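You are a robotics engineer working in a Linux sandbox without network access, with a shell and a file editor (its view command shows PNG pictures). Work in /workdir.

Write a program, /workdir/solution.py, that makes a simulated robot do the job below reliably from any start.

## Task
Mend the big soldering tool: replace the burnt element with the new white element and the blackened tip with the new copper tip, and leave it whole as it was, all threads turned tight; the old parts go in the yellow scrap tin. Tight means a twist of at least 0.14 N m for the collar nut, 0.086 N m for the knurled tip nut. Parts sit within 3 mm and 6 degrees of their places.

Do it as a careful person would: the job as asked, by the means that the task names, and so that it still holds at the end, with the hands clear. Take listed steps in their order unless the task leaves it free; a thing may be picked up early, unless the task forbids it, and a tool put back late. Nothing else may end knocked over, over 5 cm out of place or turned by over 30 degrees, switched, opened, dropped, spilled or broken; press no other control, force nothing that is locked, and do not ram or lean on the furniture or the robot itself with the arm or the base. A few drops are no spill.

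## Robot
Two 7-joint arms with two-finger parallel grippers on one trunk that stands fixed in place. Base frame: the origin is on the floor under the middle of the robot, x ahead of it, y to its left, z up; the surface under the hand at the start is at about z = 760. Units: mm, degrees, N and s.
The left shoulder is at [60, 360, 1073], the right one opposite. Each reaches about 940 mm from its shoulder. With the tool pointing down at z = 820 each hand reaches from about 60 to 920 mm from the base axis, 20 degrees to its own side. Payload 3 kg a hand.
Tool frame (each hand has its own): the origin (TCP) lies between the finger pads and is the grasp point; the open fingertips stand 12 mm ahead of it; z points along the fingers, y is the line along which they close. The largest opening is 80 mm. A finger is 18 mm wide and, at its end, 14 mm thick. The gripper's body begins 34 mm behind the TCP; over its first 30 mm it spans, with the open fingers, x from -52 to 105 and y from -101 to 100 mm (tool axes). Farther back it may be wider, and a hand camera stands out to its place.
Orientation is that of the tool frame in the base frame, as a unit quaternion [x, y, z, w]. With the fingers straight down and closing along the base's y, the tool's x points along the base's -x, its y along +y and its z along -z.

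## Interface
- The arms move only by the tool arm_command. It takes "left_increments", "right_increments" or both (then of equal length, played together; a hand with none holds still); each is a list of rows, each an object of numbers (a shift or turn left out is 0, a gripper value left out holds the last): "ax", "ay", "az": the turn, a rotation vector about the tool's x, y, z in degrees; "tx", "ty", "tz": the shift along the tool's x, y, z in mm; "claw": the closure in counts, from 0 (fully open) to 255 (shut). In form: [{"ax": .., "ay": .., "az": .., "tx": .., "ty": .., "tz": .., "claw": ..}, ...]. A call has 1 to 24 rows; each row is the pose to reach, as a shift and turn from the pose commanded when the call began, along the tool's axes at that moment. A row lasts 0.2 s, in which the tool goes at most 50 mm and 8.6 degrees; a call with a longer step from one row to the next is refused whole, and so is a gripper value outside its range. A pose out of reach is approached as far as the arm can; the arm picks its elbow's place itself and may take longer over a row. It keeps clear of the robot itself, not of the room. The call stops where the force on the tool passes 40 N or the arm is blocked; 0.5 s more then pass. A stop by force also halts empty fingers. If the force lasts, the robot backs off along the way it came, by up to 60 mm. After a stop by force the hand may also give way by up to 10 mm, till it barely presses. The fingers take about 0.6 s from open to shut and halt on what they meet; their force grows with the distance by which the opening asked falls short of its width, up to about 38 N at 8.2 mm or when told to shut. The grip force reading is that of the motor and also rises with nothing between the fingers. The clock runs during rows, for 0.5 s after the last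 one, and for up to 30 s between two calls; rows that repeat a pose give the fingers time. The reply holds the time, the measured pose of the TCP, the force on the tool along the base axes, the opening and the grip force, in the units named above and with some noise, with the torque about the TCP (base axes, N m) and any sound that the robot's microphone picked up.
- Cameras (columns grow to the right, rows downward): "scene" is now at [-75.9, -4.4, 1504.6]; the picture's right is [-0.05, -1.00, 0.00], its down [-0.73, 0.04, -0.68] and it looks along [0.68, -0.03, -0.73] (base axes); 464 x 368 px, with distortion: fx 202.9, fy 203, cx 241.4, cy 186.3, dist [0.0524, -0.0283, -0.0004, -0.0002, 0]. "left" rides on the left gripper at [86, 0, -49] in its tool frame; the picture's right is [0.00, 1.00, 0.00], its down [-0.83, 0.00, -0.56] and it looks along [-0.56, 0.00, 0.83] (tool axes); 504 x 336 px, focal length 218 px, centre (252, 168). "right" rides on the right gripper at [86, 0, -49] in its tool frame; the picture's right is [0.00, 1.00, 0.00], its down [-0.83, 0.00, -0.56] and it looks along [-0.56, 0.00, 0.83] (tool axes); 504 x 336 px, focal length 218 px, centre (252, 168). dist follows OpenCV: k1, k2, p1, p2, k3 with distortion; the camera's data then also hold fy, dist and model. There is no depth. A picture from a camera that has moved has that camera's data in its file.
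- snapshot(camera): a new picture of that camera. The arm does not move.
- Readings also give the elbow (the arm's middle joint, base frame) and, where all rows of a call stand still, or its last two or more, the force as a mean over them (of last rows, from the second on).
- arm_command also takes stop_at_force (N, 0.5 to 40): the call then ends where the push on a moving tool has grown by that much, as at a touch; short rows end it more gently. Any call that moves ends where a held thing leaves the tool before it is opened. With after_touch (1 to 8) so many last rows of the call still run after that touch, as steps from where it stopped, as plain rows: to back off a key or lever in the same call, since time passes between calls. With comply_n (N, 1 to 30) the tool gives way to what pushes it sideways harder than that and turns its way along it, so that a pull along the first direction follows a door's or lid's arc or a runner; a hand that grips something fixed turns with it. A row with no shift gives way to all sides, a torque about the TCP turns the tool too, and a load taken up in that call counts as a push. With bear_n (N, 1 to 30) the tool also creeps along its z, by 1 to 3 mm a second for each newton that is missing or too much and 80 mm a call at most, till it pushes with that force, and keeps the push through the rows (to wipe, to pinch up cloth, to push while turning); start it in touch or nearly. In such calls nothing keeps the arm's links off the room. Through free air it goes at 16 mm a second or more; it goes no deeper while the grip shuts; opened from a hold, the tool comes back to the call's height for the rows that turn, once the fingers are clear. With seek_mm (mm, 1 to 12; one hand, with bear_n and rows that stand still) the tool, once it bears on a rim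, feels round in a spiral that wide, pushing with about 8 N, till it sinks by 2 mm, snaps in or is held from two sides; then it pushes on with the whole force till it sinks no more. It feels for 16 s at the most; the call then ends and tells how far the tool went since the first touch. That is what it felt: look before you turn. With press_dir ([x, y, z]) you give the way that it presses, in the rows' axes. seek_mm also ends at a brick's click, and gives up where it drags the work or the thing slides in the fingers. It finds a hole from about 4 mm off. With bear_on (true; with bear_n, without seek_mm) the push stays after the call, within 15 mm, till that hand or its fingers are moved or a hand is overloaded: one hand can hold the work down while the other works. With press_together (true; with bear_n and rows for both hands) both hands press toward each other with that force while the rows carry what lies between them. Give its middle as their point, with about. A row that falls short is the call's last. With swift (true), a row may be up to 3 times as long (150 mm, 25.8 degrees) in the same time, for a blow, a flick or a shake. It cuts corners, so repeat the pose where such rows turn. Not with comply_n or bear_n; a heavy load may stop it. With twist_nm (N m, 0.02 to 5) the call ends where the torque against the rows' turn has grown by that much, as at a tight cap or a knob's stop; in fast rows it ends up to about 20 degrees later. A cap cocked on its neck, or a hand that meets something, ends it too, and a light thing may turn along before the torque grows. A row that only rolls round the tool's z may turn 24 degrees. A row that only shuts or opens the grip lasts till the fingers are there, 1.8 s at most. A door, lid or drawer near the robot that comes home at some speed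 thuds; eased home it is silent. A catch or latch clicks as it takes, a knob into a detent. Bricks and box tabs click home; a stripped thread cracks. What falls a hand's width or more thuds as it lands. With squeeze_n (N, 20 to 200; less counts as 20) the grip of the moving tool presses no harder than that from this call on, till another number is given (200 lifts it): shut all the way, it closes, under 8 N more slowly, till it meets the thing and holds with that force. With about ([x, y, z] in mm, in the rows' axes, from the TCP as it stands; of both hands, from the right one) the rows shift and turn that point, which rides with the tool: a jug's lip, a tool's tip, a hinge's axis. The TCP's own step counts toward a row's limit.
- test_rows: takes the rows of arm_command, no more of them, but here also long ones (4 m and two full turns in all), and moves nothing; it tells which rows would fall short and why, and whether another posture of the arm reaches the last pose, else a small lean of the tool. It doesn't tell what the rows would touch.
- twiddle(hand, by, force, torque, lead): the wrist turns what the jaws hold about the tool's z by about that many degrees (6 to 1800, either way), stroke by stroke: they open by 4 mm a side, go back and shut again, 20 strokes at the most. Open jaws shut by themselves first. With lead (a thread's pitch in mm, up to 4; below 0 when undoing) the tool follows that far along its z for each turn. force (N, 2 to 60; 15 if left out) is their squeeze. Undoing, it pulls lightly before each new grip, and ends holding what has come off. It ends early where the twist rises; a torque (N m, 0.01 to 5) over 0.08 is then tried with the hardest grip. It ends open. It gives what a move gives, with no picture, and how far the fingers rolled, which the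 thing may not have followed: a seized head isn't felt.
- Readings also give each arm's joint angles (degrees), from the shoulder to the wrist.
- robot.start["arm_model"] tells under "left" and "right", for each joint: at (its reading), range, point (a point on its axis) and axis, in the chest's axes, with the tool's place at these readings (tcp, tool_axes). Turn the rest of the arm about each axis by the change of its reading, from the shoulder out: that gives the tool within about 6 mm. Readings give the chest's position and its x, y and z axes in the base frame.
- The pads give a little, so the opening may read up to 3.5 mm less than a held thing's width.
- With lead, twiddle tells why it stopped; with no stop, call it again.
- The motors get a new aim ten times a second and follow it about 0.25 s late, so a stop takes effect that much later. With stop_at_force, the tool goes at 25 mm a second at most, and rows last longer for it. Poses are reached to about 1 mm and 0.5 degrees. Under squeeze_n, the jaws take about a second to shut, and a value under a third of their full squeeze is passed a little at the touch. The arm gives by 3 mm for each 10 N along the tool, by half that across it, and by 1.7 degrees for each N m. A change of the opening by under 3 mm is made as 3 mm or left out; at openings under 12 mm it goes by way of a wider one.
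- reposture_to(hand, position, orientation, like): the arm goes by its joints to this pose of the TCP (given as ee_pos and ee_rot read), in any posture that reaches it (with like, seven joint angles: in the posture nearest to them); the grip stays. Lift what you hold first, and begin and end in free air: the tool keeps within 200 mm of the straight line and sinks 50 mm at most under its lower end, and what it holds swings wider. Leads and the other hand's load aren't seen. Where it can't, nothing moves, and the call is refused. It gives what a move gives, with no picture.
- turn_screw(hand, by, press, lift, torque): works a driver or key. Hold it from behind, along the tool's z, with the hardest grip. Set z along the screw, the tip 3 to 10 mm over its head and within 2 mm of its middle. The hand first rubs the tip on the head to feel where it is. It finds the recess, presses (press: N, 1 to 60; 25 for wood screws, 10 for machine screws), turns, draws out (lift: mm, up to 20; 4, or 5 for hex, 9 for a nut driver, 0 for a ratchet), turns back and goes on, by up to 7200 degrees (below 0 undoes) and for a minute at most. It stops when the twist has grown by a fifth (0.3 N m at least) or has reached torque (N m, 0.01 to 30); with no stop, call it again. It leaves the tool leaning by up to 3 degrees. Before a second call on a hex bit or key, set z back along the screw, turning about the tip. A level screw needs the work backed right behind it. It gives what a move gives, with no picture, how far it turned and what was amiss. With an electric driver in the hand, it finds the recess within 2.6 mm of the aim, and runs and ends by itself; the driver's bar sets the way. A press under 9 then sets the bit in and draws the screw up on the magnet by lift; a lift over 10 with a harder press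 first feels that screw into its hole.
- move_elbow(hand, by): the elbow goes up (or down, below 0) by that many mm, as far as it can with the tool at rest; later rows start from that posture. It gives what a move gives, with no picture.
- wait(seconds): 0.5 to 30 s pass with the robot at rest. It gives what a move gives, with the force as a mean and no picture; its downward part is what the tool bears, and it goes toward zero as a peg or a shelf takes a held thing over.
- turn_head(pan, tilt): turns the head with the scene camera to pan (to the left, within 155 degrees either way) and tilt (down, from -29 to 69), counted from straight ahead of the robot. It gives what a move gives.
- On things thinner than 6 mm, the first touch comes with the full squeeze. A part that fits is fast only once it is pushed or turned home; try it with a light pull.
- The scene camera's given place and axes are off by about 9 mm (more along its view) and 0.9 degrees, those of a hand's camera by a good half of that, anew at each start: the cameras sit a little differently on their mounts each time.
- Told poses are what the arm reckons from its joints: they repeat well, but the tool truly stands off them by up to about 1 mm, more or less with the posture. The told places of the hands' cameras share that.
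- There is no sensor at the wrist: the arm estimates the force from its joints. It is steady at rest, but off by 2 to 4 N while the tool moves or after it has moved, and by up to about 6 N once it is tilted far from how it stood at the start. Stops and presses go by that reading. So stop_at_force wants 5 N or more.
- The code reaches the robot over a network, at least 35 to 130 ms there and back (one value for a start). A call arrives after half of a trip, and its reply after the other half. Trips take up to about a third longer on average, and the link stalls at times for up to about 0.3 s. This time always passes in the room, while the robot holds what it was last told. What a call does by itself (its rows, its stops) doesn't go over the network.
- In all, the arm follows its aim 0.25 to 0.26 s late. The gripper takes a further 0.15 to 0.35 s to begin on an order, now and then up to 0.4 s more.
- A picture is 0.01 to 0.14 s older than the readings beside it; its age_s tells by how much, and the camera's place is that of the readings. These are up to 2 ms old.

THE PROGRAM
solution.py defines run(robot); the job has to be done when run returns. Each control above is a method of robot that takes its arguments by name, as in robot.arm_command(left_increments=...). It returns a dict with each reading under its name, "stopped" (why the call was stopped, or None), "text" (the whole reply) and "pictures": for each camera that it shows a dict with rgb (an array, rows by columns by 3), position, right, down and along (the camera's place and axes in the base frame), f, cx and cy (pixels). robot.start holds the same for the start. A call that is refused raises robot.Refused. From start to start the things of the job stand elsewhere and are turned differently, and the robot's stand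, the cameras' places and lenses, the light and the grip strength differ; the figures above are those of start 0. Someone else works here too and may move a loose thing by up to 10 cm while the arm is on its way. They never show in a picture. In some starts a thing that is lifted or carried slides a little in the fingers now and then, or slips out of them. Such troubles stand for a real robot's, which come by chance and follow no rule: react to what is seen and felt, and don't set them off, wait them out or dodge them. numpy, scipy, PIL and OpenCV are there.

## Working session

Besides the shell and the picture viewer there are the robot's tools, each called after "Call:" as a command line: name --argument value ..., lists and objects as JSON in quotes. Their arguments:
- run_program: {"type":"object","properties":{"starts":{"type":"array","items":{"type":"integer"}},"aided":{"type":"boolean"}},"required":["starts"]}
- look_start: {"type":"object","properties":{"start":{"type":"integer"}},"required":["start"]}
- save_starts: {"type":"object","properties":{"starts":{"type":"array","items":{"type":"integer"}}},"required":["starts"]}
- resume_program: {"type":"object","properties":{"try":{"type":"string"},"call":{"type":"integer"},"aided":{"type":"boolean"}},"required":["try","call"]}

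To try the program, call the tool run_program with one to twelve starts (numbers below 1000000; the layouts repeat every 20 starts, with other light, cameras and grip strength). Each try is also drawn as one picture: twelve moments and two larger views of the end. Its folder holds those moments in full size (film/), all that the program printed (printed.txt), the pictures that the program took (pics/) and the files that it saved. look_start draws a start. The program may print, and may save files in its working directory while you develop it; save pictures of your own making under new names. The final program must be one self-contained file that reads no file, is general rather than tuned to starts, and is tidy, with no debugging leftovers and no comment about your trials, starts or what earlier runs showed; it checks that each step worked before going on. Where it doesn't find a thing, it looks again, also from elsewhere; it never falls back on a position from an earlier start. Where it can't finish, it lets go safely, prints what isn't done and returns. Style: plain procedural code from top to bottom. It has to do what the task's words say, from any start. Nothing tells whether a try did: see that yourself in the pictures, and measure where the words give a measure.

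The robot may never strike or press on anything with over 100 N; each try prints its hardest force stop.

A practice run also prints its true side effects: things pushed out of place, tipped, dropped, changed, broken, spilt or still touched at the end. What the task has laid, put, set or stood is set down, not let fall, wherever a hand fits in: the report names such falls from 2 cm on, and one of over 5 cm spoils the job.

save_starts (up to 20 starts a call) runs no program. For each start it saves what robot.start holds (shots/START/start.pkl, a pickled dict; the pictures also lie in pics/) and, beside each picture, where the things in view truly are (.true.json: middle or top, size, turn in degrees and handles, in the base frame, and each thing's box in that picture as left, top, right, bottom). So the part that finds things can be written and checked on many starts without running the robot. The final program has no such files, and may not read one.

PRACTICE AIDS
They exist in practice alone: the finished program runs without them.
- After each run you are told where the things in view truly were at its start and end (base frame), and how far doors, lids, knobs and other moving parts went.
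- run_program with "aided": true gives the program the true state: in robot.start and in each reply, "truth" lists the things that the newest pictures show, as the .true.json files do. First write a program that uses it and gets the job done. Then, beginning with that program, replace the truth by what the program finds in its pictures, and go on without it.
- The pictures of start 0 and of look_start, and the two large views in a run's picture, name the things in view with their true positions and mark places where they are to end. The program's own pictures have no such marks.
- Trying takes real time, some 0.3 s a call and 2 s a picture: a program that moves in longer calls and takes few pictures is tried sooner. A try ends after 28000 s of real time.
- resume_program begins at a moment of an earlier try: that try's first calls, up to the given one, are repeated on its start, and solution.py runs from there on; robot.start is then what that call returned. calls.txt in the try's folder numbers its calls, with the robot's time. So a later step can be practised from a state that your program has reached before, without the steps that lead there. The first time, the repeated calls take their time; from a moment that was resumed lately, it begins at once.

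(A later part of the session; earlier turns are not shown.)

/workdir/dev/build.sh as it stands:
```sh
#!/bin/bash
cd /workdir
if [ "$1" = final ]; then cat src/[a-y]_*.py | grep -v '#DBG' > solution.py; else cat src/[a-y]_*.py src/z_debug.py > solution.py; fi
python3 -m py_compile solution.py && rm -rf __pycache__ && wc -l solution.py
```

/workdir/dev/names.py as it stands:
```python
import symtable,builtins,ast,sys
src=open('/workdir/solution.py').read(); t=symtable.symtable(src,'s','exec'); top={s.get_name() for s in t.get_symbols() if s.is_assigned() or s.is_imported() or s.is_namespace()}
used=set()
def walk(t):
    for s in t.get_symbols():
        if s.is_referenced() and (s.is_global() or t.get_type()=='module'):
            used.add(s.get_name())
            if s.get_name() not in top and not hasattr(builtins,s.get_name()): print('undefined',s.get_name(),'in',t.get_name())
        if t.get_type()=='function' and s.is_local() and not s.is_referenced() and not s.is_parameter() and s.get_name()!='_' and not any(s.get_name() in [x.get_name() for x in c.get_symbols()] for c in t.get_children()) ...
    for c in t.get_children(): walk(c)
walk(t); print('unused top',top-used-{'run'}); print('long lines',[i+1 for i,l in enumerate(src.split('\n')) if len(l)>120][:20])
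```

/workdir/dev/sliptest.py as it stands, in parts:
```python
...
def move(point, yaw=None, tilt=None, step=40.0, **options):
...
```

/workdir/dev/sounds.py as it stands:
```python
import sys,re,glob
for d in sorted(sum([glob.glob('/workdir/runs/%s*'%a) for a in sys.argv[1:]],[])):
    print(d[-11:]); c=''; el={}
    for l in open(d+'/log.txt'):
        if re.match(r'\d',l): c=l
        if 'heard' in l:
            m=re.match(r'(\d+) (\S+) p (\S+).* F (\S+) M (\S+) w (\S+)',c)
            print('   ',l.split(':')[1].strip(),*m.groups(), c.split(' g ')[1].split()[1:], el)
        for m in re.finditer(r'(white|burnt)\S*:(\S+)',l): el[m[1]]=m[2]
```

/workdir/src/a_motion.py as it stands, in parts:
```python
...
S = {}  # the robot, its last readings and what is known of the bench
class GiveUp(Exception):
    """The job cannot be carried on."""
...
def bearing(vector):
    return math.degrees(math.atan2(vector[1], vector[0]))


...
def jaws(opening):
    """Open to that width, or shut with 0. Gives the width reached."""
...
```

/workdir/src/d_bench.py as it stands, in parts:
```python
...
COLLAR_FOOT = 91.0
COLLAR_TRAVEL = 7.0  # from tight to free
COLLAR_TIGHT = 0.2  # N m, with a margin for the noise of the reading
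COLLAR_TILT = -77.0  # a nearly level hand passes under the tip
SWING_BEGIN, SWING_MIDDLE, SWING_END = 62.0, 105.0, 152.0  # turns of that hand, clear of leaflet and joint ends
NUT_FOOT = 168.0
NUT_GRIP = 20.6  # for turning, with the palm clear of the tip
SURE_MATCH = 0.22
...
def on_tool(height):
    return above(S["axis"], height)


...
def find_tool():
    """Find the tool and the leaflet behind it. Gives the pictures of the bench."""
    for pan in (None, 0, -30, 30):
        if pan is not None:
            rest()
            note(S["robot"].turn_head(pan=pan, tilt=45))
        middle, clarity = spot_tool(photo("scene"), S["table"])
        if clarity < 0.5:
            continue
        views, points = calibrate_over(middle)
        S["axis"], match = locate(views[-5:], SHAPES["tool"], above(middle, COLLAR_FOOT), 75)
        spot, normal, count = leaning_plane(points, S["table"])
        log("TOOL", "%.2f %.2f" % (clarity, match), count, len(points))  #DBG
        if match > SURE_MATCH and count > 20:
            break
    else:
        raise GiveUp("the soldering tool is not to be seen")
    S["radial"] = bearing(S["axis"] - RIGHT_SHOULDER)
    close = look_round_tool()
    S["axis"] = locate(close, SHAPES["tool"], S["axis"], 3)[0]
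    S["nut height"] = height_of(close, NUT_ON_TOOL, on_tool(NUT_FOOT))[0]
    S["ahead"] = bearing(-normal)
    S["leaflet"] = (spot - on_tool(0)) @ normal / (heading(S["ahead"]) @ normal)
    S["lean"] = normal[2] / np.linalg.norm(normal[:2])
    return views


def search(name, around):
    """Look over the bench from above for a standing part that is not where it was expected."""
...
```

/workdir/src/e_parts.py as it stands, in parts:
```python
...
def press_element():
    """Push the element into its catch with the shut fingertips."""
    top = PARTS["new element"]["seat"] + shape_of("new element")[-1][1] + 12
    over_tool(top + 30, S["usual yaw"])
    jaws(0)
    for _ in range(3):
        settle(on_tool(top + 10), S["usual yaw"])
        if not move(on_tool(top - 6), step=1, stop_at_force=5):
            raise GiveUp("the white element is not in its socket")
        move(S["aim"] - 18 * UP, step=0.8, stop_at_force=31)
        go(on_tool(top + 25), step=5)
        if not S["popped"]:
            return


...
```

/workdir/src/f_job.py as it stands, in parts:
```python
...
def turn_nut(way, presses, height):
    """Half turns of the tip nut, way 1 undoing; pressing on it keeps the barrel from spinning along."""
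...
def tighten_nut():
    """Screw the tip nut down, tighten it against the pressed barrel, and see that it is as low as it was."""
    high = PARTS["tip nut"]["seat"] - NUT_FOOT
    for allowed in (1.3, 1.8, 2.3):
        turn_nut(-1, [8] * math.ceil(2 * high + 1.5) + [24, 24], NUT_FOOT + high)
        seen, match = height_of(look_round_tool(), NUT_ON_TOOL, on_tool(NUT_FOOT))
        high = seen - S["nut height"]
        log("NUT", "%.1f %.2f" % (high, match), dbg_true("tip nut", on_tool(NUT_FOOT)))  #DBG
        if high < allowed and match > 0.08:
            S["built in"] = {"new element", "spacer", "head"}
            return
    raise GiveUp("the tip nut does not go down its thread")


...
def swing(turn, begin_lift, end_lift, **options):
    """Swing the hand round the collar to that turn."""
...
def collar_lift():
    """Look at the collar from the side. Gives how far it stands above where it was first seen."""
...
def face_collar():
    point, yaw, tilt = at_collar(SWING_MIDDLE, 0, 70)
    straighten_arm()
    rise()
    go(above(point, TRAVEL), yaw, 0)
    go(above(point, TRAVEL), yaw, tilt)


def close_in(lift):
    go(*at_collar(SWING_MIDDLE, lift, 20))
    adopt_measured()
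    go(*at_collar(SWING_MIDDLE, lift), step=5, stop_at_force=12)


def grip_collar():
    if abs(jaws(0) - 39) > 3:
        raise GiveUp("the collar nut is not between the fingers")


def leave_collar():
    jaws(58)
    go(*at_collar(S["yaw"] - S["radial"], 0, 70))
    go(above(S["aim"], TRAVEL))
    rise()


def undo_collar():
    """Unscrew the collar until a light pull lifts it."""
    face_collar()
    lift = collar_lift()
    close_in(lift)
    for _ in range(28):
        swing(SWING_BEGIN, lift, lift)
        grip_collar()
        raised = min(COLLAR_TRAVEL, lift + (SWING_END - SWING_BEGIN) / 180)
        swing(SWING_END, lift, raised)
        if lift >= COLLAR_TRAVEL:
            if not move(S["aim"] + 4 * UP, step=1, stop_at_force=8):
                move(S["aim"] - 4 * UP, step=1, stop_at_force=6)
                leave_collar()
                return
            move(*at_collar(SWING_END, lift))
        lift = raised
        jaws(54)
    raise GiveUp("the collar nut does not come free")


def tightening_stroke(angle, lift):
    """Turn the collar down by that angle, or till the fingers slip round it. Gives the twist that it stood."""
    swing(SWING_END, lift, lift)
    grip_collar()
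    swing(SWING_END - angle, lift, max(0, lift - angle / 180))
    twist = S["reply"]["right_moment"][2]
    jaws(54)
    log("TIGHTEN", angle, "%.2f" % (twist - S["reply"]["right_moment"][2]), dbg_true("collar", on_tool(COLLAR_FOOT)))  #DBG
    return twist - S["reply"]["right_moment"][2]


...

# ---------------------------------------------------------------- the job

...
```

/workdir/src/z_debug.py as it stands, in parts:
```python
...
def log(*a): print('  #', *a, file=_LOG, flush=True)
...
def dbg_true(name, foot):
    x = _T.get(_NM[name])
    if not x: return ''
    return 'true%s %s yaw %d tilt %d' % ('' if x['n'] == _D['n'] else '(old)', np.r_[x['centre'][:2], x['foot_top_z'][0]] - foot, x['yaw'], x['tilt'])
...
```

```bash
cd /workdir; cat dev/nuttest.py; grep -n -i "breakaway\|NUTTEST\|# BREAK\|# TEST" runs/034_*/log.txt | head -40 | cut -c1-200; python3 dev/sounds.py 043 | cut -c1-400
```

```text
def nut_test(tag):
    yaw = S['radial'] - 20; look_round_tool(); over_tool(215, yaw, 32); o = []
    rel = lambda: (_T['knurled tip nut']['yaw'], _T['steel barrel']['yaw'])
    for press in (3, 6, 9, 12, 15, 18, 22, 26):
        settle(on_tool(NUT_FOOT + 20.6), yaw); jaws(0); a = rel()
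        roll(30, bear_n=press); b = rel(); jaws(32); go(above(S['aim'], NUT_FOOT + 21.6)); roll(-30)
        d = wrap((b[0] - a[0]) - (b[1] - a[1])); o.append('%d:%d/%d' % (press, d, wrap(b[1] - a[1])))
        if d > 20: break
    print(tag, 'press:nut-barrel/barrel', *o)
def dbg_begin(): nut_test('before')
def dbg_end(): log('END'); photo(); nut_test('after')
43_start128
    pop 38 roll<turn_nut<undo_nut 451.3,-148.8,947.7 -1.7,-2.6,23.5 0.09,0.02,0.07 19.4 ['J', '25,-7,3,147,1,39,-161', 'bear_n=25'] {'white': '480,-50,760-826/90/0'}
    snap 307 jaws<take<transfer 448.5,-150.1,908.9 0.6,-2.9,1.6 -0.19,-0.22,0.11 8.0 ['J', '12,-2,17,148,2,33,-8'] {'white': '480,-50,760-826/90/0', 'burnt': '450,-150,850-916/-89/0'}
    pop 308 take<transfer<run 448.9,-149.2,914.7 -0.4,-0.8,-0.9 -0.08,-0.14,0.05 7.8 ['J', '12,-2,17,148,2,34,-8', 'stop_at_force=38'] {'white': '480,-50,760-826/90/0', 'burnt': '450,-150,850-916/-89/0'}
    snap 361 press_element<run 450.1,-148.9,928 0.8,2,1.3 -0.27,-0.04,0.08 0.0 ['J', '45,-4,-17,147,-2,36,-5', 'stop_at_force=31'] {'white': '450,-150,851-917/14/0', 'burnt': '394,61,758-782/-173/94'}
    pop 419 lower<feel_in<build_in 449.3,-149.6,942.2 -0.6,-1,-1.3 -0.04,-0.07,0.05 12.6 ['J', '73,-8,-45,147,-10,40,1', 'stop_at_force=6'] {'white': '450,-150,850-916/14/0', 'burnt': '394,61,758-782/-173/94'}
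    snap 620 roll<turn_nut<tighten_nut 451.3,-148.7,949.7 0.6,-2.8,23.1 -0.25,-0.07,0.03 19.4 ['J', '18,-7,11,147,1,39,19', 'bear_n=24'] {'white': '450,-150,851-917/165/0', 'burnt': '394,61,758-782/-173/94'}
    pop 648 roll<turn_nut<tighten_nut 449.8,-149.2,953.5 3,0.6,7.5 -0.24,0.13,0.05 19.2 ['J', '18,-8,10,147,2,40,19', 'bear_n=8'] {'white': '450,-150,850-916/157/0', 'burnt': '394,61,758-782/-173/94'}
    snap 793 jaws<release<let_go 448.5,-150,925.6 0.5,0.1,0.1 -0.1,0.15,0.14 16.0 ['J', '13,-4,16,148,2,36,-8'] {'white': '450,-150,850-916/84/0', 'burnt': '394,61,758-782/-173/94'}
43_start140
    pop 38 roll<turn_nut<undo_nut 566.9,-141.2,947.9 -4,-1.3,24.4 0.08,0.14,0 19.2 ['J', '-4,11,27,125,-7,45,-155', 'bear_n=25'] {'white': '658,-92,760-826/45/0'}
    snap 362 press_element<run 566.4,-141.7,928.1 0.4,-0.3,3.4 0.1,-0.06,0.01 0.0 ['J', '44,12,-21,126,7,42,29', 'stop_at_force=31'] {'white': '566,-142,851-917/-31/0', 'burnt': '518,-48,759-781/154/93'}
    pop 520 feel_in<build_in<transfer 566.2,-142.5,948.8 -0.2,0.4,0.4 0.11,-0.12,0.02 19.8 ['J', '28,10,-5,126,1,44,32', 'bear_n=8', 'seek_mm=3', 'press_dir=[-0.0,', '-0.0,', '0.9999999999999999]'] {'white': '566,-141,850-916/-31/0', 'burnt': '518,-48,759-781/154/93'}
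    snap 521 feel_in<build_in<transfer 566.4,-142.2,948.7 -0.2,0.5,0.3 0.05,-0.15,0.05 19.8 ['J', '28,10,-5,126,1,44,32', 'stop_at_force=5'] {'white': '566,-142,850-916/-31/0', 'burnt': '518,-48,759-781/154/93'}
    pop 534 roll<turn_nut<tighten_nut 567.1,-141.4,952.3 -2.4,0.3,8.8 -0.36,-0.03,0.02 19.5 ['J', '29,9,-6,126,1,45,19', 'bear_n=8'] {'white': '566,-142,850-916/-31/0', 'burnt': '518,-48,759-781/154/93'}
    snap 700 press_element<close_up<run 565.6,-142.1,928 -2.5,-0.2,2.6 -0.15,-0.03,0.02 0.0 ['J', '42,12,-19,126,6,42,28', 'stop_at_force=31'] {'white': '565,-142,850-916/-57/0', 'burnt': '518,-48,759-781/154/93'}
43_start141
    pop 35 roll<turn_nut<undo_nut 496.2,-69.6,948.6 -0.5,-2.7,23.8 0.15,0.37,0.18 19.4 ['J', '11,6,22,132,-4,42,-158', 'bear_n=25'] {'white': '587,-21,760-826/45/0'}
    snap 362 press_element<run 495.3,-69.7,928.9 1.1,0.5,2.6 0.09,0.18,-0.07 0.0 ['J', '13,8,20,132,-5,40,48', 'stop_at_force=31'] {'white': '495,-71,851-917/-31/0', 'burnt': '530,72,759-781/83/94'}
    pop 424 lower<feel_in<build_in 494.3,-69.3,962.4 2.2,-0.6,0.8 0.24,0.31,0.11 12.7 ['J', '24,4,10,131,-1,45,44', 'stop_at_force=6'] {'white': '495,-71,850-916/-31/0', 'burnt': '530,72,759-781/83/94'}
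    snap 693 press_element<close_up<run 495.1,-69.2,928.8 2.5,-0.1,5 0.12,0.3,0.07 0.0 ['J', '36,8,-3,132,1,40,43', 'stop_at_force=31'] {'white': '495,-70,850-916/-36/0', 'burnt': '530,72,759-781/83/94'}
43_start142
    pop 38 roll<turn_nut<undo_nut 451.5,-49.9,948.4 -3.5,-1.7,24.6 -0.14,0.22,-0.1 19.2 ['J', '20,2,18,136,-1,42,-159', 'bear_n=25'] {'white': '480,50,760-826/90/0'}
    snap 385 press_element<run 452.1,-50.3,928.7 -1.1,0.2,1.5 0.01,-0.13,0 0.0 ['J', '52,4,-14,137,2,39,2', 'stop_at_force=31'] {'white': '450,-50,851-917/13/0', 'burnt': '418,139,758-782/-11/94'}
    pop 559 jaws<release<build_in 451.1,-50.2,949.3 -0.1,-0.7,1.8 0.14,0.05,0.14 36.2 ['J', '43,2,-5,136,0,42,3'] {'white': '450,-50,850-916/13/0', 'burnt': '418,139,758-782/-11/94'}
    snap 739 press_element<close_up<run 451.3,-49.4,928.5 0.5,0.5,3.6 -0.04,-0.04,-0.05 0.0 ['J', '48,4,-9,137,1,38,2', 'stop_at_force=31'] {'white': '450,-49,850-916/-3/0', 'burnt': '418,139,758-782/-11/94'}
43_start143
    pop 35 roll<turn_nut<undo_nut 637.9,-141.4,948.1 -0.5,-2.6,26.2 0.04,0.01,0 19.6 ['J', '-11,23,34,111,-17,50,-149', 'bear_n=25'] {'white': '728,-92,760-826/45/0'}
    snap 348 press_element<run 636.9,-140.9,928 -6.2,-1.3,27.1 0.04,0.09,0.08 0.0 ['J', '5,22,17,112,-8,47,36', 'stop_at_force=31'] {'white': '636,-141,851-917/-30/0', 'burnt': '698,33,758-782/153/94'}
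    pop 374 lower<feel_in<build_in 635,-142.6,900.2 0.1,0.7,-0.1 0.04,0.12,0.33 28.0 ['J', '-6,48,31,78,-4,90,34', 'stop_at_force=6'] {'white': '636,-142,850-916/-30/0', 'burnt': '698,33,758-782/153/94'}
    snap 672 press_element<close_up<run 636.4,-141.3,927.7 -8.3,-2.6,30.6 0.08,0,0.09 0.0 ['J', '41,23,-22,112,12,46,23', 'stop_at_force=31'] {'white': '637,-141,850-916/-52/0', 'burnt': '698,33,758-782/153/94'}
43_start145
    pop 36 roll<turn_nut<undo_nut 531.9,-34.6,948.2 -2.1,-1.9,24.2 0.08,-0.01,0.27 19.4 ['J', '0,16,36,121,-13,46,-151', 'bear_n=25'] {'white': '622,14,760-826/45/0'}
    snap 370 press_element<run 530.6,-34.9,928.4 -8.7,-4.2,26.9 0.02,-0.29,0.28 0.0 ['J', '19,15,16,122,-6,43,49', 'stop_at_force=31'] {'white': '530,-35,851-917/-31/0', 'burnt': '531,101,759-781/105/94'}
    pop 541 roll<turn_nut<tighten_nut 530,-34.8,952.4 0.5,-2.8,8.2 0.09,-0.32,0.07 19.4 ['J', '54,13,-20,121,6,46,16', 'bear_n=8'] {'white': '530,-35,850-916/-30/0', 'burnt': '531,101,759-781/105/94'}
    snap 542 jaws<turn_nut<tighten_nut 529.8,-34.4,952.4 -1.3,-0.4,1.1 0.07,-0.29,0.12 32.4 ['J', '54,13,-20,121,6,46,16'] {'white': '530,-35,850-916/-31/0', 'burnt': '531,101,759-781/105/94'}
    pop 558 jaws<turn_nut<tighten_nut 528.4,-34.8,952.2 -2.9,-0.6,-0.3 0.36,-0.43,0.06 19.4 ['J', '32,12,3,122,-0,46,-160'] {'white': '530,-36,850-916/-31/0', 'burnt': '531,101,759-781/105/94'}
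    snap 719 press_element<close_up<run 530.8,-34.7,928.5 0.2,0.6,2.1 0.25,-0.18,0.17 0.0 ['J', '52,15,-18,122,6,43,40', 'stop_at_force=31'] {'white': '530,-35,850-916/-36/0', 'burnt': '531,101,759-781/105/94'}
43_start151
    pop 34 jaws<turn_nut<undo_nut 530.3,-177.5,949.9 0,0.9,0.5 -0.14,0.12,-0.12 19.6 ['J', '12,3,10,135,-1,43,20'] {'white': '622,-127,760-826/45/0'}
    snap 367 press_element<run 530.6,-177.9,928.5 0.5,-1.6,4 0.04,0.24,-0.1 0.0 ['J', '20,5,1,136,0,39,30', 'stop_at_force=31'] {'white': '531,-177,851-917/-30/0', 'burnt': '588,-15,759-781/-127/93'}
    pop 395 lower<feel_in<build_in 529.6,-177.9,900.5 -0.5,0.6,-0.5 -0.08,0.33,0.14 28.0 ['J', '8,25,8,110,12,78,20', 'stop_at_force=6'] {'white': '530,-177,850-916/-30/0', 'burnt': '588,-15,759-781/-127/93'}
    snap 702 press_element<close_up<run 531.1,-176.9,928.5 0.7,0.9,4.1 -0.09,0.16,0.02 0.0 ['J', '31,5,-10,136,2,39,29', 'stop_at_force=31'] {'white': '530,-177,850-916/-39/0', 'burnt': '588,-15,759-781/-127/93'}
43_start155
    pop 37 jaws<turn_nut<undo_nut 565,-72.5,948.4 -0.1,-1,-0.4 0.02,0.04,0.01 19.5 ['J', '17,15,13,119,-4,47,23'] {'white': '658,-21,760-826/45/0'}
    snap 369 press_element<run 566.2,-71.3,927.7 -7.3,-3.3,28.9 0.1,0.12,-0.05 0.0 ['J', '16,17,14,120,-6,43,44', 'stop_at_force=31'] {'white': '566,-71,851-917/-30/0', 'burnt': '616,96,758-782/137/94'}
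    pop 398 lower<feel_in<build_in 565.5,-73.3,900.5 -0.1,-0.7,0.9 0.18,0.15,-0.07 28.2 ['J', '-6,41,36,93,-1,82,39', 'stop_at_force=6'] {'white': '566,-71,850-916/-30/0', 'burnt': '616,96,758-782/137/94'}
    snap 716 press_element<close_up<run 565.5,-72.2,927.8 1.1,0.5,3.2 0.06,0.23,-0.02 0.0 ['J', '48,17,-19,120,8,44,34', 'stop_at_force=31'] {'white': '566,-71,850-916/-152/0', 'burnt': '616,96,758-782/137/94'}
```

```bash
cd /workdir; cat > dev/collar3.py <<'E'
import re,glob,sys,numpy as np
for d in sorted(sum([glob.glob('/workdir/runs/%s*'%a) for a in sys.argv[1:]],[])):
    L=[l for l in open(d+'/log.txt').read().split('\n') if re.match(r'\d+ ',l)]
    o=[]; g=''
    for i,l in enumerate(L):
        if 'grip_collar<tighten' in l:
            g=re.search(r' g (\S+)',l)[1]
            n=L[i+1]; y0=int(re.search(r' y(-?\d+)',l)[1]); y1=int(re.search(r' y(-?\d+)',n)[1])
            m=float(re.search(r' M (\S+)',n)[1].split(',')[2]); o.append((y0-y1,m))
    if len(o)<14: continue
    base=[m for a,m in o[:13] if a>85]
    print(d[-9:],'g',g,'free %.2f sd %.2f |'%(np.median(base),np.std(base)),' '.join('%d:%.2f'%(a,m-np.median(base)) for a,m in o[13:]))
E
python3 dev/collar3.py 040 041 042 043 | cut -c1-300; grep -h "SURVEY" runs/04[0-3]*/log.txt | cut -c1-130
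```

```text
0_start80 g 33.5 free 0.04 sd 0.10 | 90:0.68 1:0.10 0:0.06 0:0.03
0_start82 g 28.2 free 0.08 sd 0.15 | 90:0.16 36:0.32 81:-0.08 90:0.28 3:0.34 13:0.11 26:0.00
0_start85 g 22.8 free -0.25 sd 0.06 | 90:0.33 21:0.04 21:-0.11 20:-0.05
0_start88 g 40.1 free -0.14 sd 0.08 | 90:0.17 21:0.24 88:0.29 2:0.65
0_start89 g 32.1 free -0.17 sd 0.14 | 90:0.21 90:0.28 58:0.17 58:0.01 27:0.23
0_start91 g 39.7 free -0.30 sd 0.09 | 90:0.41 4:0.46 0:0.29 1:0.47
0_start95 g 22.9 free -0.44 sd 0.10 | 90:0.19 25:0.10 90:0.09 24:0.18 90:0.04 90:0.02 90:0.23
_start100 g 28.1 free -0.09 sd 0.09 | 90:0.21 28:-0.42 28:-0.27 28:-0.28
_start101 g 39.1 free -0.45 sd 0.15 | 90:0.13 8:0.22 90:-0.03 7:0.21 90:0.17 5:0.34 24:0.20 7:0.34
_start102 g 25.8 free 0.16 sd 0.08 | 75:-0.21 75:0.03 72:-0.16 72:-0.49 78:-0.22
_start103 g 27.3 free 0.07 sd 0.06 | 90:0.11 71:-0.19 26:-0.08 90:0.27 90:0.32 26:-0.12 24:-0.26 26:-0.17
_start105 g 26.7 free 0.13 sd 0.10 | 90:0.36 90:0.13 90:0.46 90:0.28 90:0.48
_start108 g 23.7 free -0.21 sd 0.06 | 90:0.05 81:-0.04 15:0.31 42:0.28
_start111 g 27.5 free 0.01 sd 0.12 | 90:0.30 17:-0.05 85:-0.21 9:-0.14
_start113 g 26.8 free -0.06 sd 0.12 | 90:0.31 41:-0.04 90:0.63 90:0.05 21:0.19 90:0.44 40:0.09
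_start120 g 22.3 free 0.00 sd 0.06 | 90:0.31 90:0.23 90:0.35 90:0.36 16:0.04 90:0.34
_start122 g 24.2 free -0.15 sd 0.08 | 90:0.21 23:-0.06 18:-0.19 20:0.09
_start123 g 42.3 free 0.17 sd 0.07 | 76:0.01 5:-0.17 15:-0.29
_start125 g 25.9 free -0.76 sd 0.08 | 90:0.31 90:0.30 90:0.28 90:0.32 90:0.31
_start133 g 27.4 free -0.18 sd 0.11 | 90:0.44 19:-0.09 89:0.18 46:-0.28
_start140 g 38.7 free 0.01 sd 0.11 | 90:0.29 90:0.29 25:0.43 25:-0.10 25:0.64
_start141 g 31.7 free -0.03 sd 0.09 | 90:0.10 90:0.35 25:0.01 25:0.09 25:0.12 90:0.14 90:0.15 90:0.03 90:0.18 25:-0.18 25:-0.11 25:-0.09 90:0.03 90:0.62 25:0.29 25:-0.07 25:-0.04 90:0.37 90:0.50 90:0.35 25:0.06 25:0.05 25:0.11
_start142 g 40.0 free 0.20 sd 0.07 | 90:0.41 90:0.40 25:0.63 25:0.45 25:0.50
_start143 g 24.9 free 0.04 sd 0.06 | 90:0.78 90:0.55 25:0.61 25:0.75 25:0.76
_start145 g 26.7 free 0.41 sd 0.16 | 90:0.44 90:0.71 25:0.37 25:0.44 25:0.62
_start151 g 41.9 free 0.07 sd 0.09 | 90:0.16 90:0.78 25:0.80 25:0.95 25:1.02
_start155 g 25.2 free -0.27 sd 0.08 | 90:0.22 90:0.24 25:0.27 25:0.08 25:0.04 90:0.20 90:0.23 25:0.02 25:0.09 25:0.30 90:0.28 90:0.23 25:-0.13 25:0.28 25:0.07 90:0.04 90:-0.09 25:0.00 25:0.24 25:0.09
  # SURVEY [-5.1  2.7 -4.4 -0.5  0.5  0.1] table 759.9 axis [ 566.1 -140.3  849.9] nut 927.5 ahead -44.8 leaflet 107.6 [534.1 -52.
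  # SURVEY [ 0.9 -1.7  1.2  0.4 -0.2 -0.1] table 759.8 axis [450.5 -50.3 850.8] nut 928.4 ahead 0.1 leaflet 107.5 [410.5 141.7 759
  # SURVEY [-7.5 -0.  -3.8 -0.2 -0.4  0.3] table 761.2 axis [530.7 -35.  850.9] nut 928.9 ahead -44.6 leaflet 107.2 [524.7  75.  7
  # SURVEY [ 5.5 -3.9 -0.7  0.  -0.1  0.1] table 760.6 axis [ 564.5 -141.6  850.2] nut 926.9 ahead -44.9 leaflet 106.6 [630.5  20.
  # SURVEY [ 0.5  2.2 -1.4  0.5 -0.1 -0.7] table 759.9 axis [ 449.5 -150.6  849.6] nut 928.2 ahead 0.2 leaflet 106.7 [421.5  53.4 
  # SURVEY [-0.6 -0.5  5.3 -0.2 -0.3  0.4] table 758.9 axis [495.7 -71.2 849.7] nut 927.5 ahead -45.6 leaflet 106.7 [561.7  90.8 7
  # SURVEY [-1.2  1.3  9.4 -0.4  0.2  0.3] table 761.5 axis [ 529.1 -176.4  851.2] nut 929.2 ahead -45.1 leaflet 107.9 [571.1 -38.
  # SURVEY [ 1.   3.7  6.6  0.4 -0.2  0. ] table 759.7 axis [566.1 -71.6 849.1] nut 928.1 ahead -45.2 leaflet 106.5 [630.1  88.4 7
  # SURVEY [ 7.3 10.3 -5.8  0.  -0.1 -0.1] table 761.6 axis [ 566.1 -142.5  850.4] nut 929.1 ahead -45.0 leaflet 106.5 [534.1 -54.
  # SURVEY [-2.9 -5.5  8.5 -0.1 -0.2  0.6] table 760.7 axis [494.4 -71.6 849.9] nut 928.1 ahead -45.3 leaflet 106.6 [548.4  70.4 7
  # SURVEY [-0.4  3.5 -4.8  0.2 -0.1 -0.1] table 759.7 axis [449.9 -51.3 849.3] nut 927.3 ahead -0.4 leaflet 106.2 [407.9 140.7 75
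  # SURVEY [-3.4  4.   1.   0.1  0.3 -0.3] table 761.3 axis [ 637.  -141.5  850.7] nut 928.7 ahead -44.9 leaflet 106.5 [701.   18.
  # SURVEY [ 2.8 -4.6 -3.  -0.3 -0.1  0.3] table 760.8 axis [531.1 -35.7 850.2] nut 928.4 ahead -44.8 leaflet 106.7 [523.1  72.3 7
  # SURVEY [-2.7 -4.4  8.6 -0.4 -0.3  0.4] table 760.5 axis [ 449.7 -150.8  850.3] nut 928.4 ahead 0.1 leaflet 106.6 [419.7  51.2 
  # SURVEY [ 2.   0.2 -7.7 -0.1  0.  -0.1] table 761.0 axis [ 530.5 -178.2  850.2] nut 928.5 ahead -45.0 leaflet 106.2 [572.5 -40.
  # SURVEY [-2.7 -1.2 -2.2 -0.3  0.2 -1.1] table 760.6 axis [564.9 -71.3 851.3] nut 928.1 ahead -45.2 leaflet 106.5 [628.9  88.7 7
  # SURVEY [-3.1  0.4  8.9  0.3 -0.2 -0. ] table 760.3 axis [ 567.  -141.3  850.7] nut 928.0 ahead -45.0 leaflet 105.3 [535.  -53.
  # SURVEY [ 0.5 -1.8  2.5  0.1 -0.   0. ] table 759.6 axis [494.7 -71.8 849.7] nut 928.8 ahead -45.1 leaflet 107.2 [546.7  70.2 7
  # SURVEY [-4.8  1.9 -4.2 -0.1 -0.3  0.3] table 760.4 axis [449.5 -50.4 849.6] nut 927.7 ahead -0.2 leaflet 106.1 [407.5 139.6 76
  # SURVEY [-2.7  3.6 14.1 -0.5 -0.2 -0.7] table 762.0 axis [ 637.  -141.   850.8] nut 928.9 ahead -44.8 leaflet 106.8 [703.  21. 
  # SURVEY [-1.   0.6 -1.6 -0.4 -0.3  0. ] table 758.5 axis [ 600.  -105.3  849.6] nut 926.8 ahead -45.2 leaflet 107.0 [658.   34.
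  # SURVEY [-4.5  1.8  0.1 -0.   0.   0.1] table 761.2 axis [531.6 -35.7 850.4] nut 928.4 ahead -44.9 leaflet 105.6 [525.6  72.3 7
  # SURVEY [-1.3  0.6 -0.2  0.4 -0.1  0.3] table 762.0 axis [ 448.6 -149.4  850.6] nut 928.0 ahead 0.1 leaflet 105.7 [418.6  52.6 
  # SURVEY [ 3.6  6.3  3.6 -0.2  0.1  0.5] table 761.3 axis [564.5 -70.9 849.8] nut 928.1 ahead -45.1 leaflet 106.3 [628.5  89.1 7
  # SURVEY [-1.4  0.8 -0.3  0.4 -0.   0.3] table 763.4 axis [ 448.7 -149.6  851.2] nut 928.7 ahead 0.1 leaflet 105.3 [418.7  52.4 
  # SURVEY [-1.3 -0.9  3.7 -0.5 -0.1 -0. ] table 760.5 axis [ 566.  -142.3  849.2] nut 927.4 ahead -45.0 leaflet 107.0 [534.  -54.
  # SURVEY [ 0.4  1.3 24.   0.2  0.   0.7] table 760.1 axis [494.6 -70.  850.1] nut 928.3 ahead -45.0 leaflet 106.3 [546.6  72.  7
  # SURVEY [-7.7  2.6 -3.5  0.3 -0.1  0.4] table 760.3 axis [450.7 -50.4 850.5] nut 928.2 ahead -0.0 leaflet 106.2 [408.7 139.6 76
  # SURVEY [-0.5  3.3  6.4 -0.2 -0.8 -0.2] table 760.3 axis [ 635.4 -142.2  850.1] nut 928.4 ahead -45.1 leaflet 106.6 [699.4  17.
  # SURVEY [ -1.4   1.  -14.5  -0.2   0.4  -0. ] table 759.9 axis [529.2 -35.4 849.3] nut 927.9 ahead -45.2 leaflet 106.8 [523.2  
  # SURVEY [-4.6  2.8 10.2  0.2  0.5  0.1] table 761.5 axis [ 530.3 -177.5  850.9] nut 929.0 ahead -44.7 leaflet 106.0 [572.3 -39.
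  # SURVEY [-1.3  4.2  7.4  0.1  0.4  0.7] table 760.5 axis [565.6 -72.2 850.5] nut 927.8 ahead -44.8 leaflet 106.2 [629.6  87.8 7
```

```bash
cd /workdir; python3 - <<'E'
p='src/f_job.py'; s=open(p).read()
a=s.index('def tightening_stroke('); b=s.index('# ---------------------------------------------------------------- the job')
s=s[:a]+'''def tightening_stroke(lift):
    """Turn the collar down a stroke, or till the fingers slip round it. Gives the twist that it stood."""
    swing(SWING_END, lift, lift)
    grip_collar()
    swing(SWING_BEGIN, lift, max(0, lift - STROKE_LIFT))
    twist = S["reply"]["right_moment"][2]
    jaws(54)
    log("TIGHTEN", "%.1f %.2f" % (lift, twist - S["reply"]["right_moment"][2]), dbg_true("collar", on_tool(COLLAR_FOOT)))  #DBG
    return twist - S["reply"]["right_moment"][2]


def tighten_collar():
    """Screw the collar down the whole of its thread and three strokes more. See and feel that it is tight."""
    face_collar()
    lift, thread = collar_lift(), COLLAR_TRAVEL
    for _ in range(3):
        close_in(lift)
        twists = [tightening_stroke(max(0, lift - stroke * STROKE_LIFT))
                  for stroke in range(math.ceil(thread / STROKE_LIFT) + 3)]
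        swing(SWING_MIDDLE, 0, 0)
        lift = thread = collar_lift()
        if lift < 3 and np.mean(twists[-3:]) > COLLAR_TIGHT:
            break
    else:
        if lift >= 3:
            raise GiveUp("the collar nut does not go down its thread")
        S["doubts"].append("the fingers slip round the collar nut, but its twist could not be told from the noise")
    leave_collar()


'''+s[b:]
s=s.replace('raised = min(COLLAR_TRAVEL, lift + (SWING_END - SWING_BEGIN) / 180)','raised = min(COLLAR_TRAVEL, lift + STROKE_LIFT)')
s=s.replace('turn_nut(-1, [8] * math.ceil(2 * high + 1.5) + [24, 24], NUT_FOOT + high)','turn_nut(-1, [8] + [24] * math.ceil(2 * max(high, 0) + 3.5), NUT_FOOT + high)')
open(p,'w').write(s)
p='src/d_bench.py'; s=open(p).read()
s=s.replace('COLLAR_TIGHT = 0.2  # N m, with a margin for the noise of the reading\n','COLLAR_TIGHT = 0.14  # N m\n')
s=s.replace('NUT_FOOT = 168.0\n','STROKE_LIFT = (SWING_END - SWING_BEGIN) / 180  # on a pitch of 2 mm\nNUT_FOOT = 168.0\n')
s=s.replace('''    S["ahead"] = bearing(-normal)
''','''    S["table"] = float(np.median([S["table"], S["axis"][2] - COLLAR_FOOT, S["nut height"] - NUT_FOOT]))
    S["ahead"] = bearing(-normal)
''')
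open(p,'w').write(s)
p='src/e_parts.py'; s=open(p).read()
s=s.replace('if not move(on_tool(top - 6), step=1, stop_at_force=5):','if not move(on_tool(top - 10), step=1, stop_at_force=5):')
open(p,'w').write(s)
E
sed -n 820,835p runs/043_start155/log.txt | cut -c1-230; grep -c "MISSED" runs/04[0-3]*/log.txt | tr '\n' ' '; grep -h "HOLD" runs/04[0-3]*/log.txt | awk '{n=$3; if (NF==6) n=$3" "$4; if ($(NF-1)>2.5||$(NF-1)<-2.5) print n,$(NF-1),$NF}' | tr '\n' ';'
```

```text
      T knurled:468,-172,760-777/56/0
510 settle<take<transfer p 432.9,-123.7,800.2 y-10 t0 e 0.6,-0.4,0.2 er 0.1,0.2,0.2 F -0.8,-0.5,1.3 M 0.06,0.07,-0.02 w 35.7 g 0.1 J 55,18,-19,147,20,18,28
      T knurled:481,-191,760-777/59/0
511 settle<take<transfer p 431.6,-122,800.5 y-10 t0 e -0.7,1.3,0.5 er -0.4,-0.2,-0.3 F -0.5,-1.3,0.9 M 0.12,0.06,0.08 w 35.7 g 0.0 J 56,18,-20,147,19,17,29
512 settle<take<transfer p 432,-124.3,800.1 y-10 t0 e -0.3,-1,0.1 er 0.2,-0.2,0.2 F -0.6,-0.4,0.7 M 0.11,0.15,-0.02 w 35.7 g 0.2 J 55,17,-19,147,20,17,28
513 take<transfer<run p 432.6,-124.7,778.1 y-10 t0 e 0.3,-1.4,0.1 er 0.2,-0.2,0.2 F -0.7,-0.9,0.7 M 0.07,0.19,0.03 w 35.7 g 0.1 J 52,21,-15,146,23,14,25 stop_at_force=8
514 jaws<take<transfer p 432.6,-124.7,778.1 y-10 t0 e 0.3,-1.4,0.1 er 0.2,-0.2,0.2 F -0.8,-0.8,0.7 M 0.05,0.19,0.03 w 0.0 g 19.6 J 52,21,-15,146,23,14,25
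  # MISSED tip nut None 0.0
515 jaws<take<transfer p 432.6,-124.7,778.1 y-10 t0 e 0.3,-1.4,0.1 er 0.2,-0.2,0.2 F -0.7,-0.8,0.7 M 0.06,0.19,0.03 w 36.0 g 0.0 J 52,21,-15,146,23,14,25
516 rise<take<transfer p 431.9,-125.4,1035.9 y-10 t0 e -0.4,-2.1,0.4 er 0.1,-0,0.2 F -0.9,-1.2,-0.1 M 0.01,-0.01,-0.06 w 36.0 g 0.1 J 59,-18,-26,142,-10,55,49
517 rest<straighten_arm<take p 431.7,-125.5,1160.8 y-10 t0 e -0.6,-2.2,0.8 er 0.1,-0,0.2 F -1,-2.5,-1 M 0.27,0.02,0.02 w 36.0 g 0.1 J 59,-24,-23,128,-10,74,50
518 rest<straighten_arm<take p 450.1,-422.8,1219.1 y0 t0 e 0.1,-2.8,-0.9 er 0.5,-0.1,-0.2 F -1.8,-0.7,0.6 M 0.16,0,-0.06 w 36.0 g 0.1 J 48,-43,-40,125,-25,90,16
519 straighten_arm<take<transfer p 450.3,-423.1,1219.2 y0 t0 e 0.3,-3.1,-0.8 er 0.5,-0.5,-0.1 F -1.7,-0.6,1.3 M 0.02,-0.05,0 w 36.0 g 0.1 J -3,-30,-5,126,-2,83,-7 reposture=1
520 find_again<take<transfer p 431.3,-124,1036.5 y80 t0 e -1,-0.7,1 er 0,0.3,-0 F -1.7,0.3,-0.4 M 0.08,-0.08,0.05 w 36.0 g 0.1 J 25,-16,7,141,2,55,-50
521 look<find_again<take p 430.8,-123.2,873.3 y80 t0 e -1.5,0.1,0.8 er 0,0.3,-0.2 F -1.7,-2,1.7 M 0.19,-0.01,0.07 w 36.0 g 0.1 J 25,4,8,149,-1,28,-47
522 snap right look<find_again<take
runs/040_start80/log.txt:0 runs/040_start82/log.txt:0 runs/040_start85/log.txt:0 runs/040_start87/log.txt:7 runs/040_start88/log.txt:0 runs/040_start89/log.txt:0 runs/040_start91/log.txt:0 runs/040_start95/log.txt:0 runs/041_start100/log.txt:0 runs/041_start101/log.txt:0 runs/041_start102/log.txt:0 runs/041_start103/log.txt:0 runs/041_start105/log.txt:0 runs/041_start108/log.txt:0 runs/041_start111/log.txt:0 runs/041_start113/log.txt:0 runs/042_start120/log.txt:0 runs/042_start121/log.txt:6 runs/042_start122/log.txt:0 runs/042_start123/log.txt:0 runs/042_start124/log.txt:0 runs/042_start125/log.txt:0 runs/042_start128/log.txt:0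 runs/042_start133/log.txt:0 runs/043_start128/log.txt:0 runs/043_start140/log.txt:0 runs/043_start141/log.txt:0 runs/043_start142/log.txt:0 runs/043_start143/log.txt:0 runs/043_start145/log.txt:0 runs/043_start151/log.txt:0 runs/043_start155/log.txt:1 new element -3.8 0.13;new tip -2.7 0.27;new element -3.1 0.21;new element -3.0 0.19;new element -3.0 0.24;new element -4.6 0.17;spacer 5.4 0.25;spacer 8.1 0.27;spacer 10.7 0.16;spacer 3.5 0.16;spacer 4.9 0.20;tip nut 6.5 0.39;spacer 2.9 0.35;new tip 9.3 0.07;barrel 2.8 0.35;head 3.0 0.30;tip nut 3.3 0.40;sleeve 3.4 0.43;barrel 4.1 0.36;spacer 3.0 0.43;tip nut 3.3 0.42;head 3.9 0.34;new element -3.1 0.23;new element -3.0 0.14;new element -3.5 0.06;
```

```bash
cd /workdir; dev/build.sh; python3 dev/names.py 2>&1 | tail -5
```

```text
1291 solution.py
unused local tilt in free_yaw
unused local opening in free_yaw
unused local aside in calibrate_over
unused top {'_time'}
long lines [724, 1143, 1248, 1257, 1264, 1268, 1272, 1279, 1280, 1282, 1287]
```

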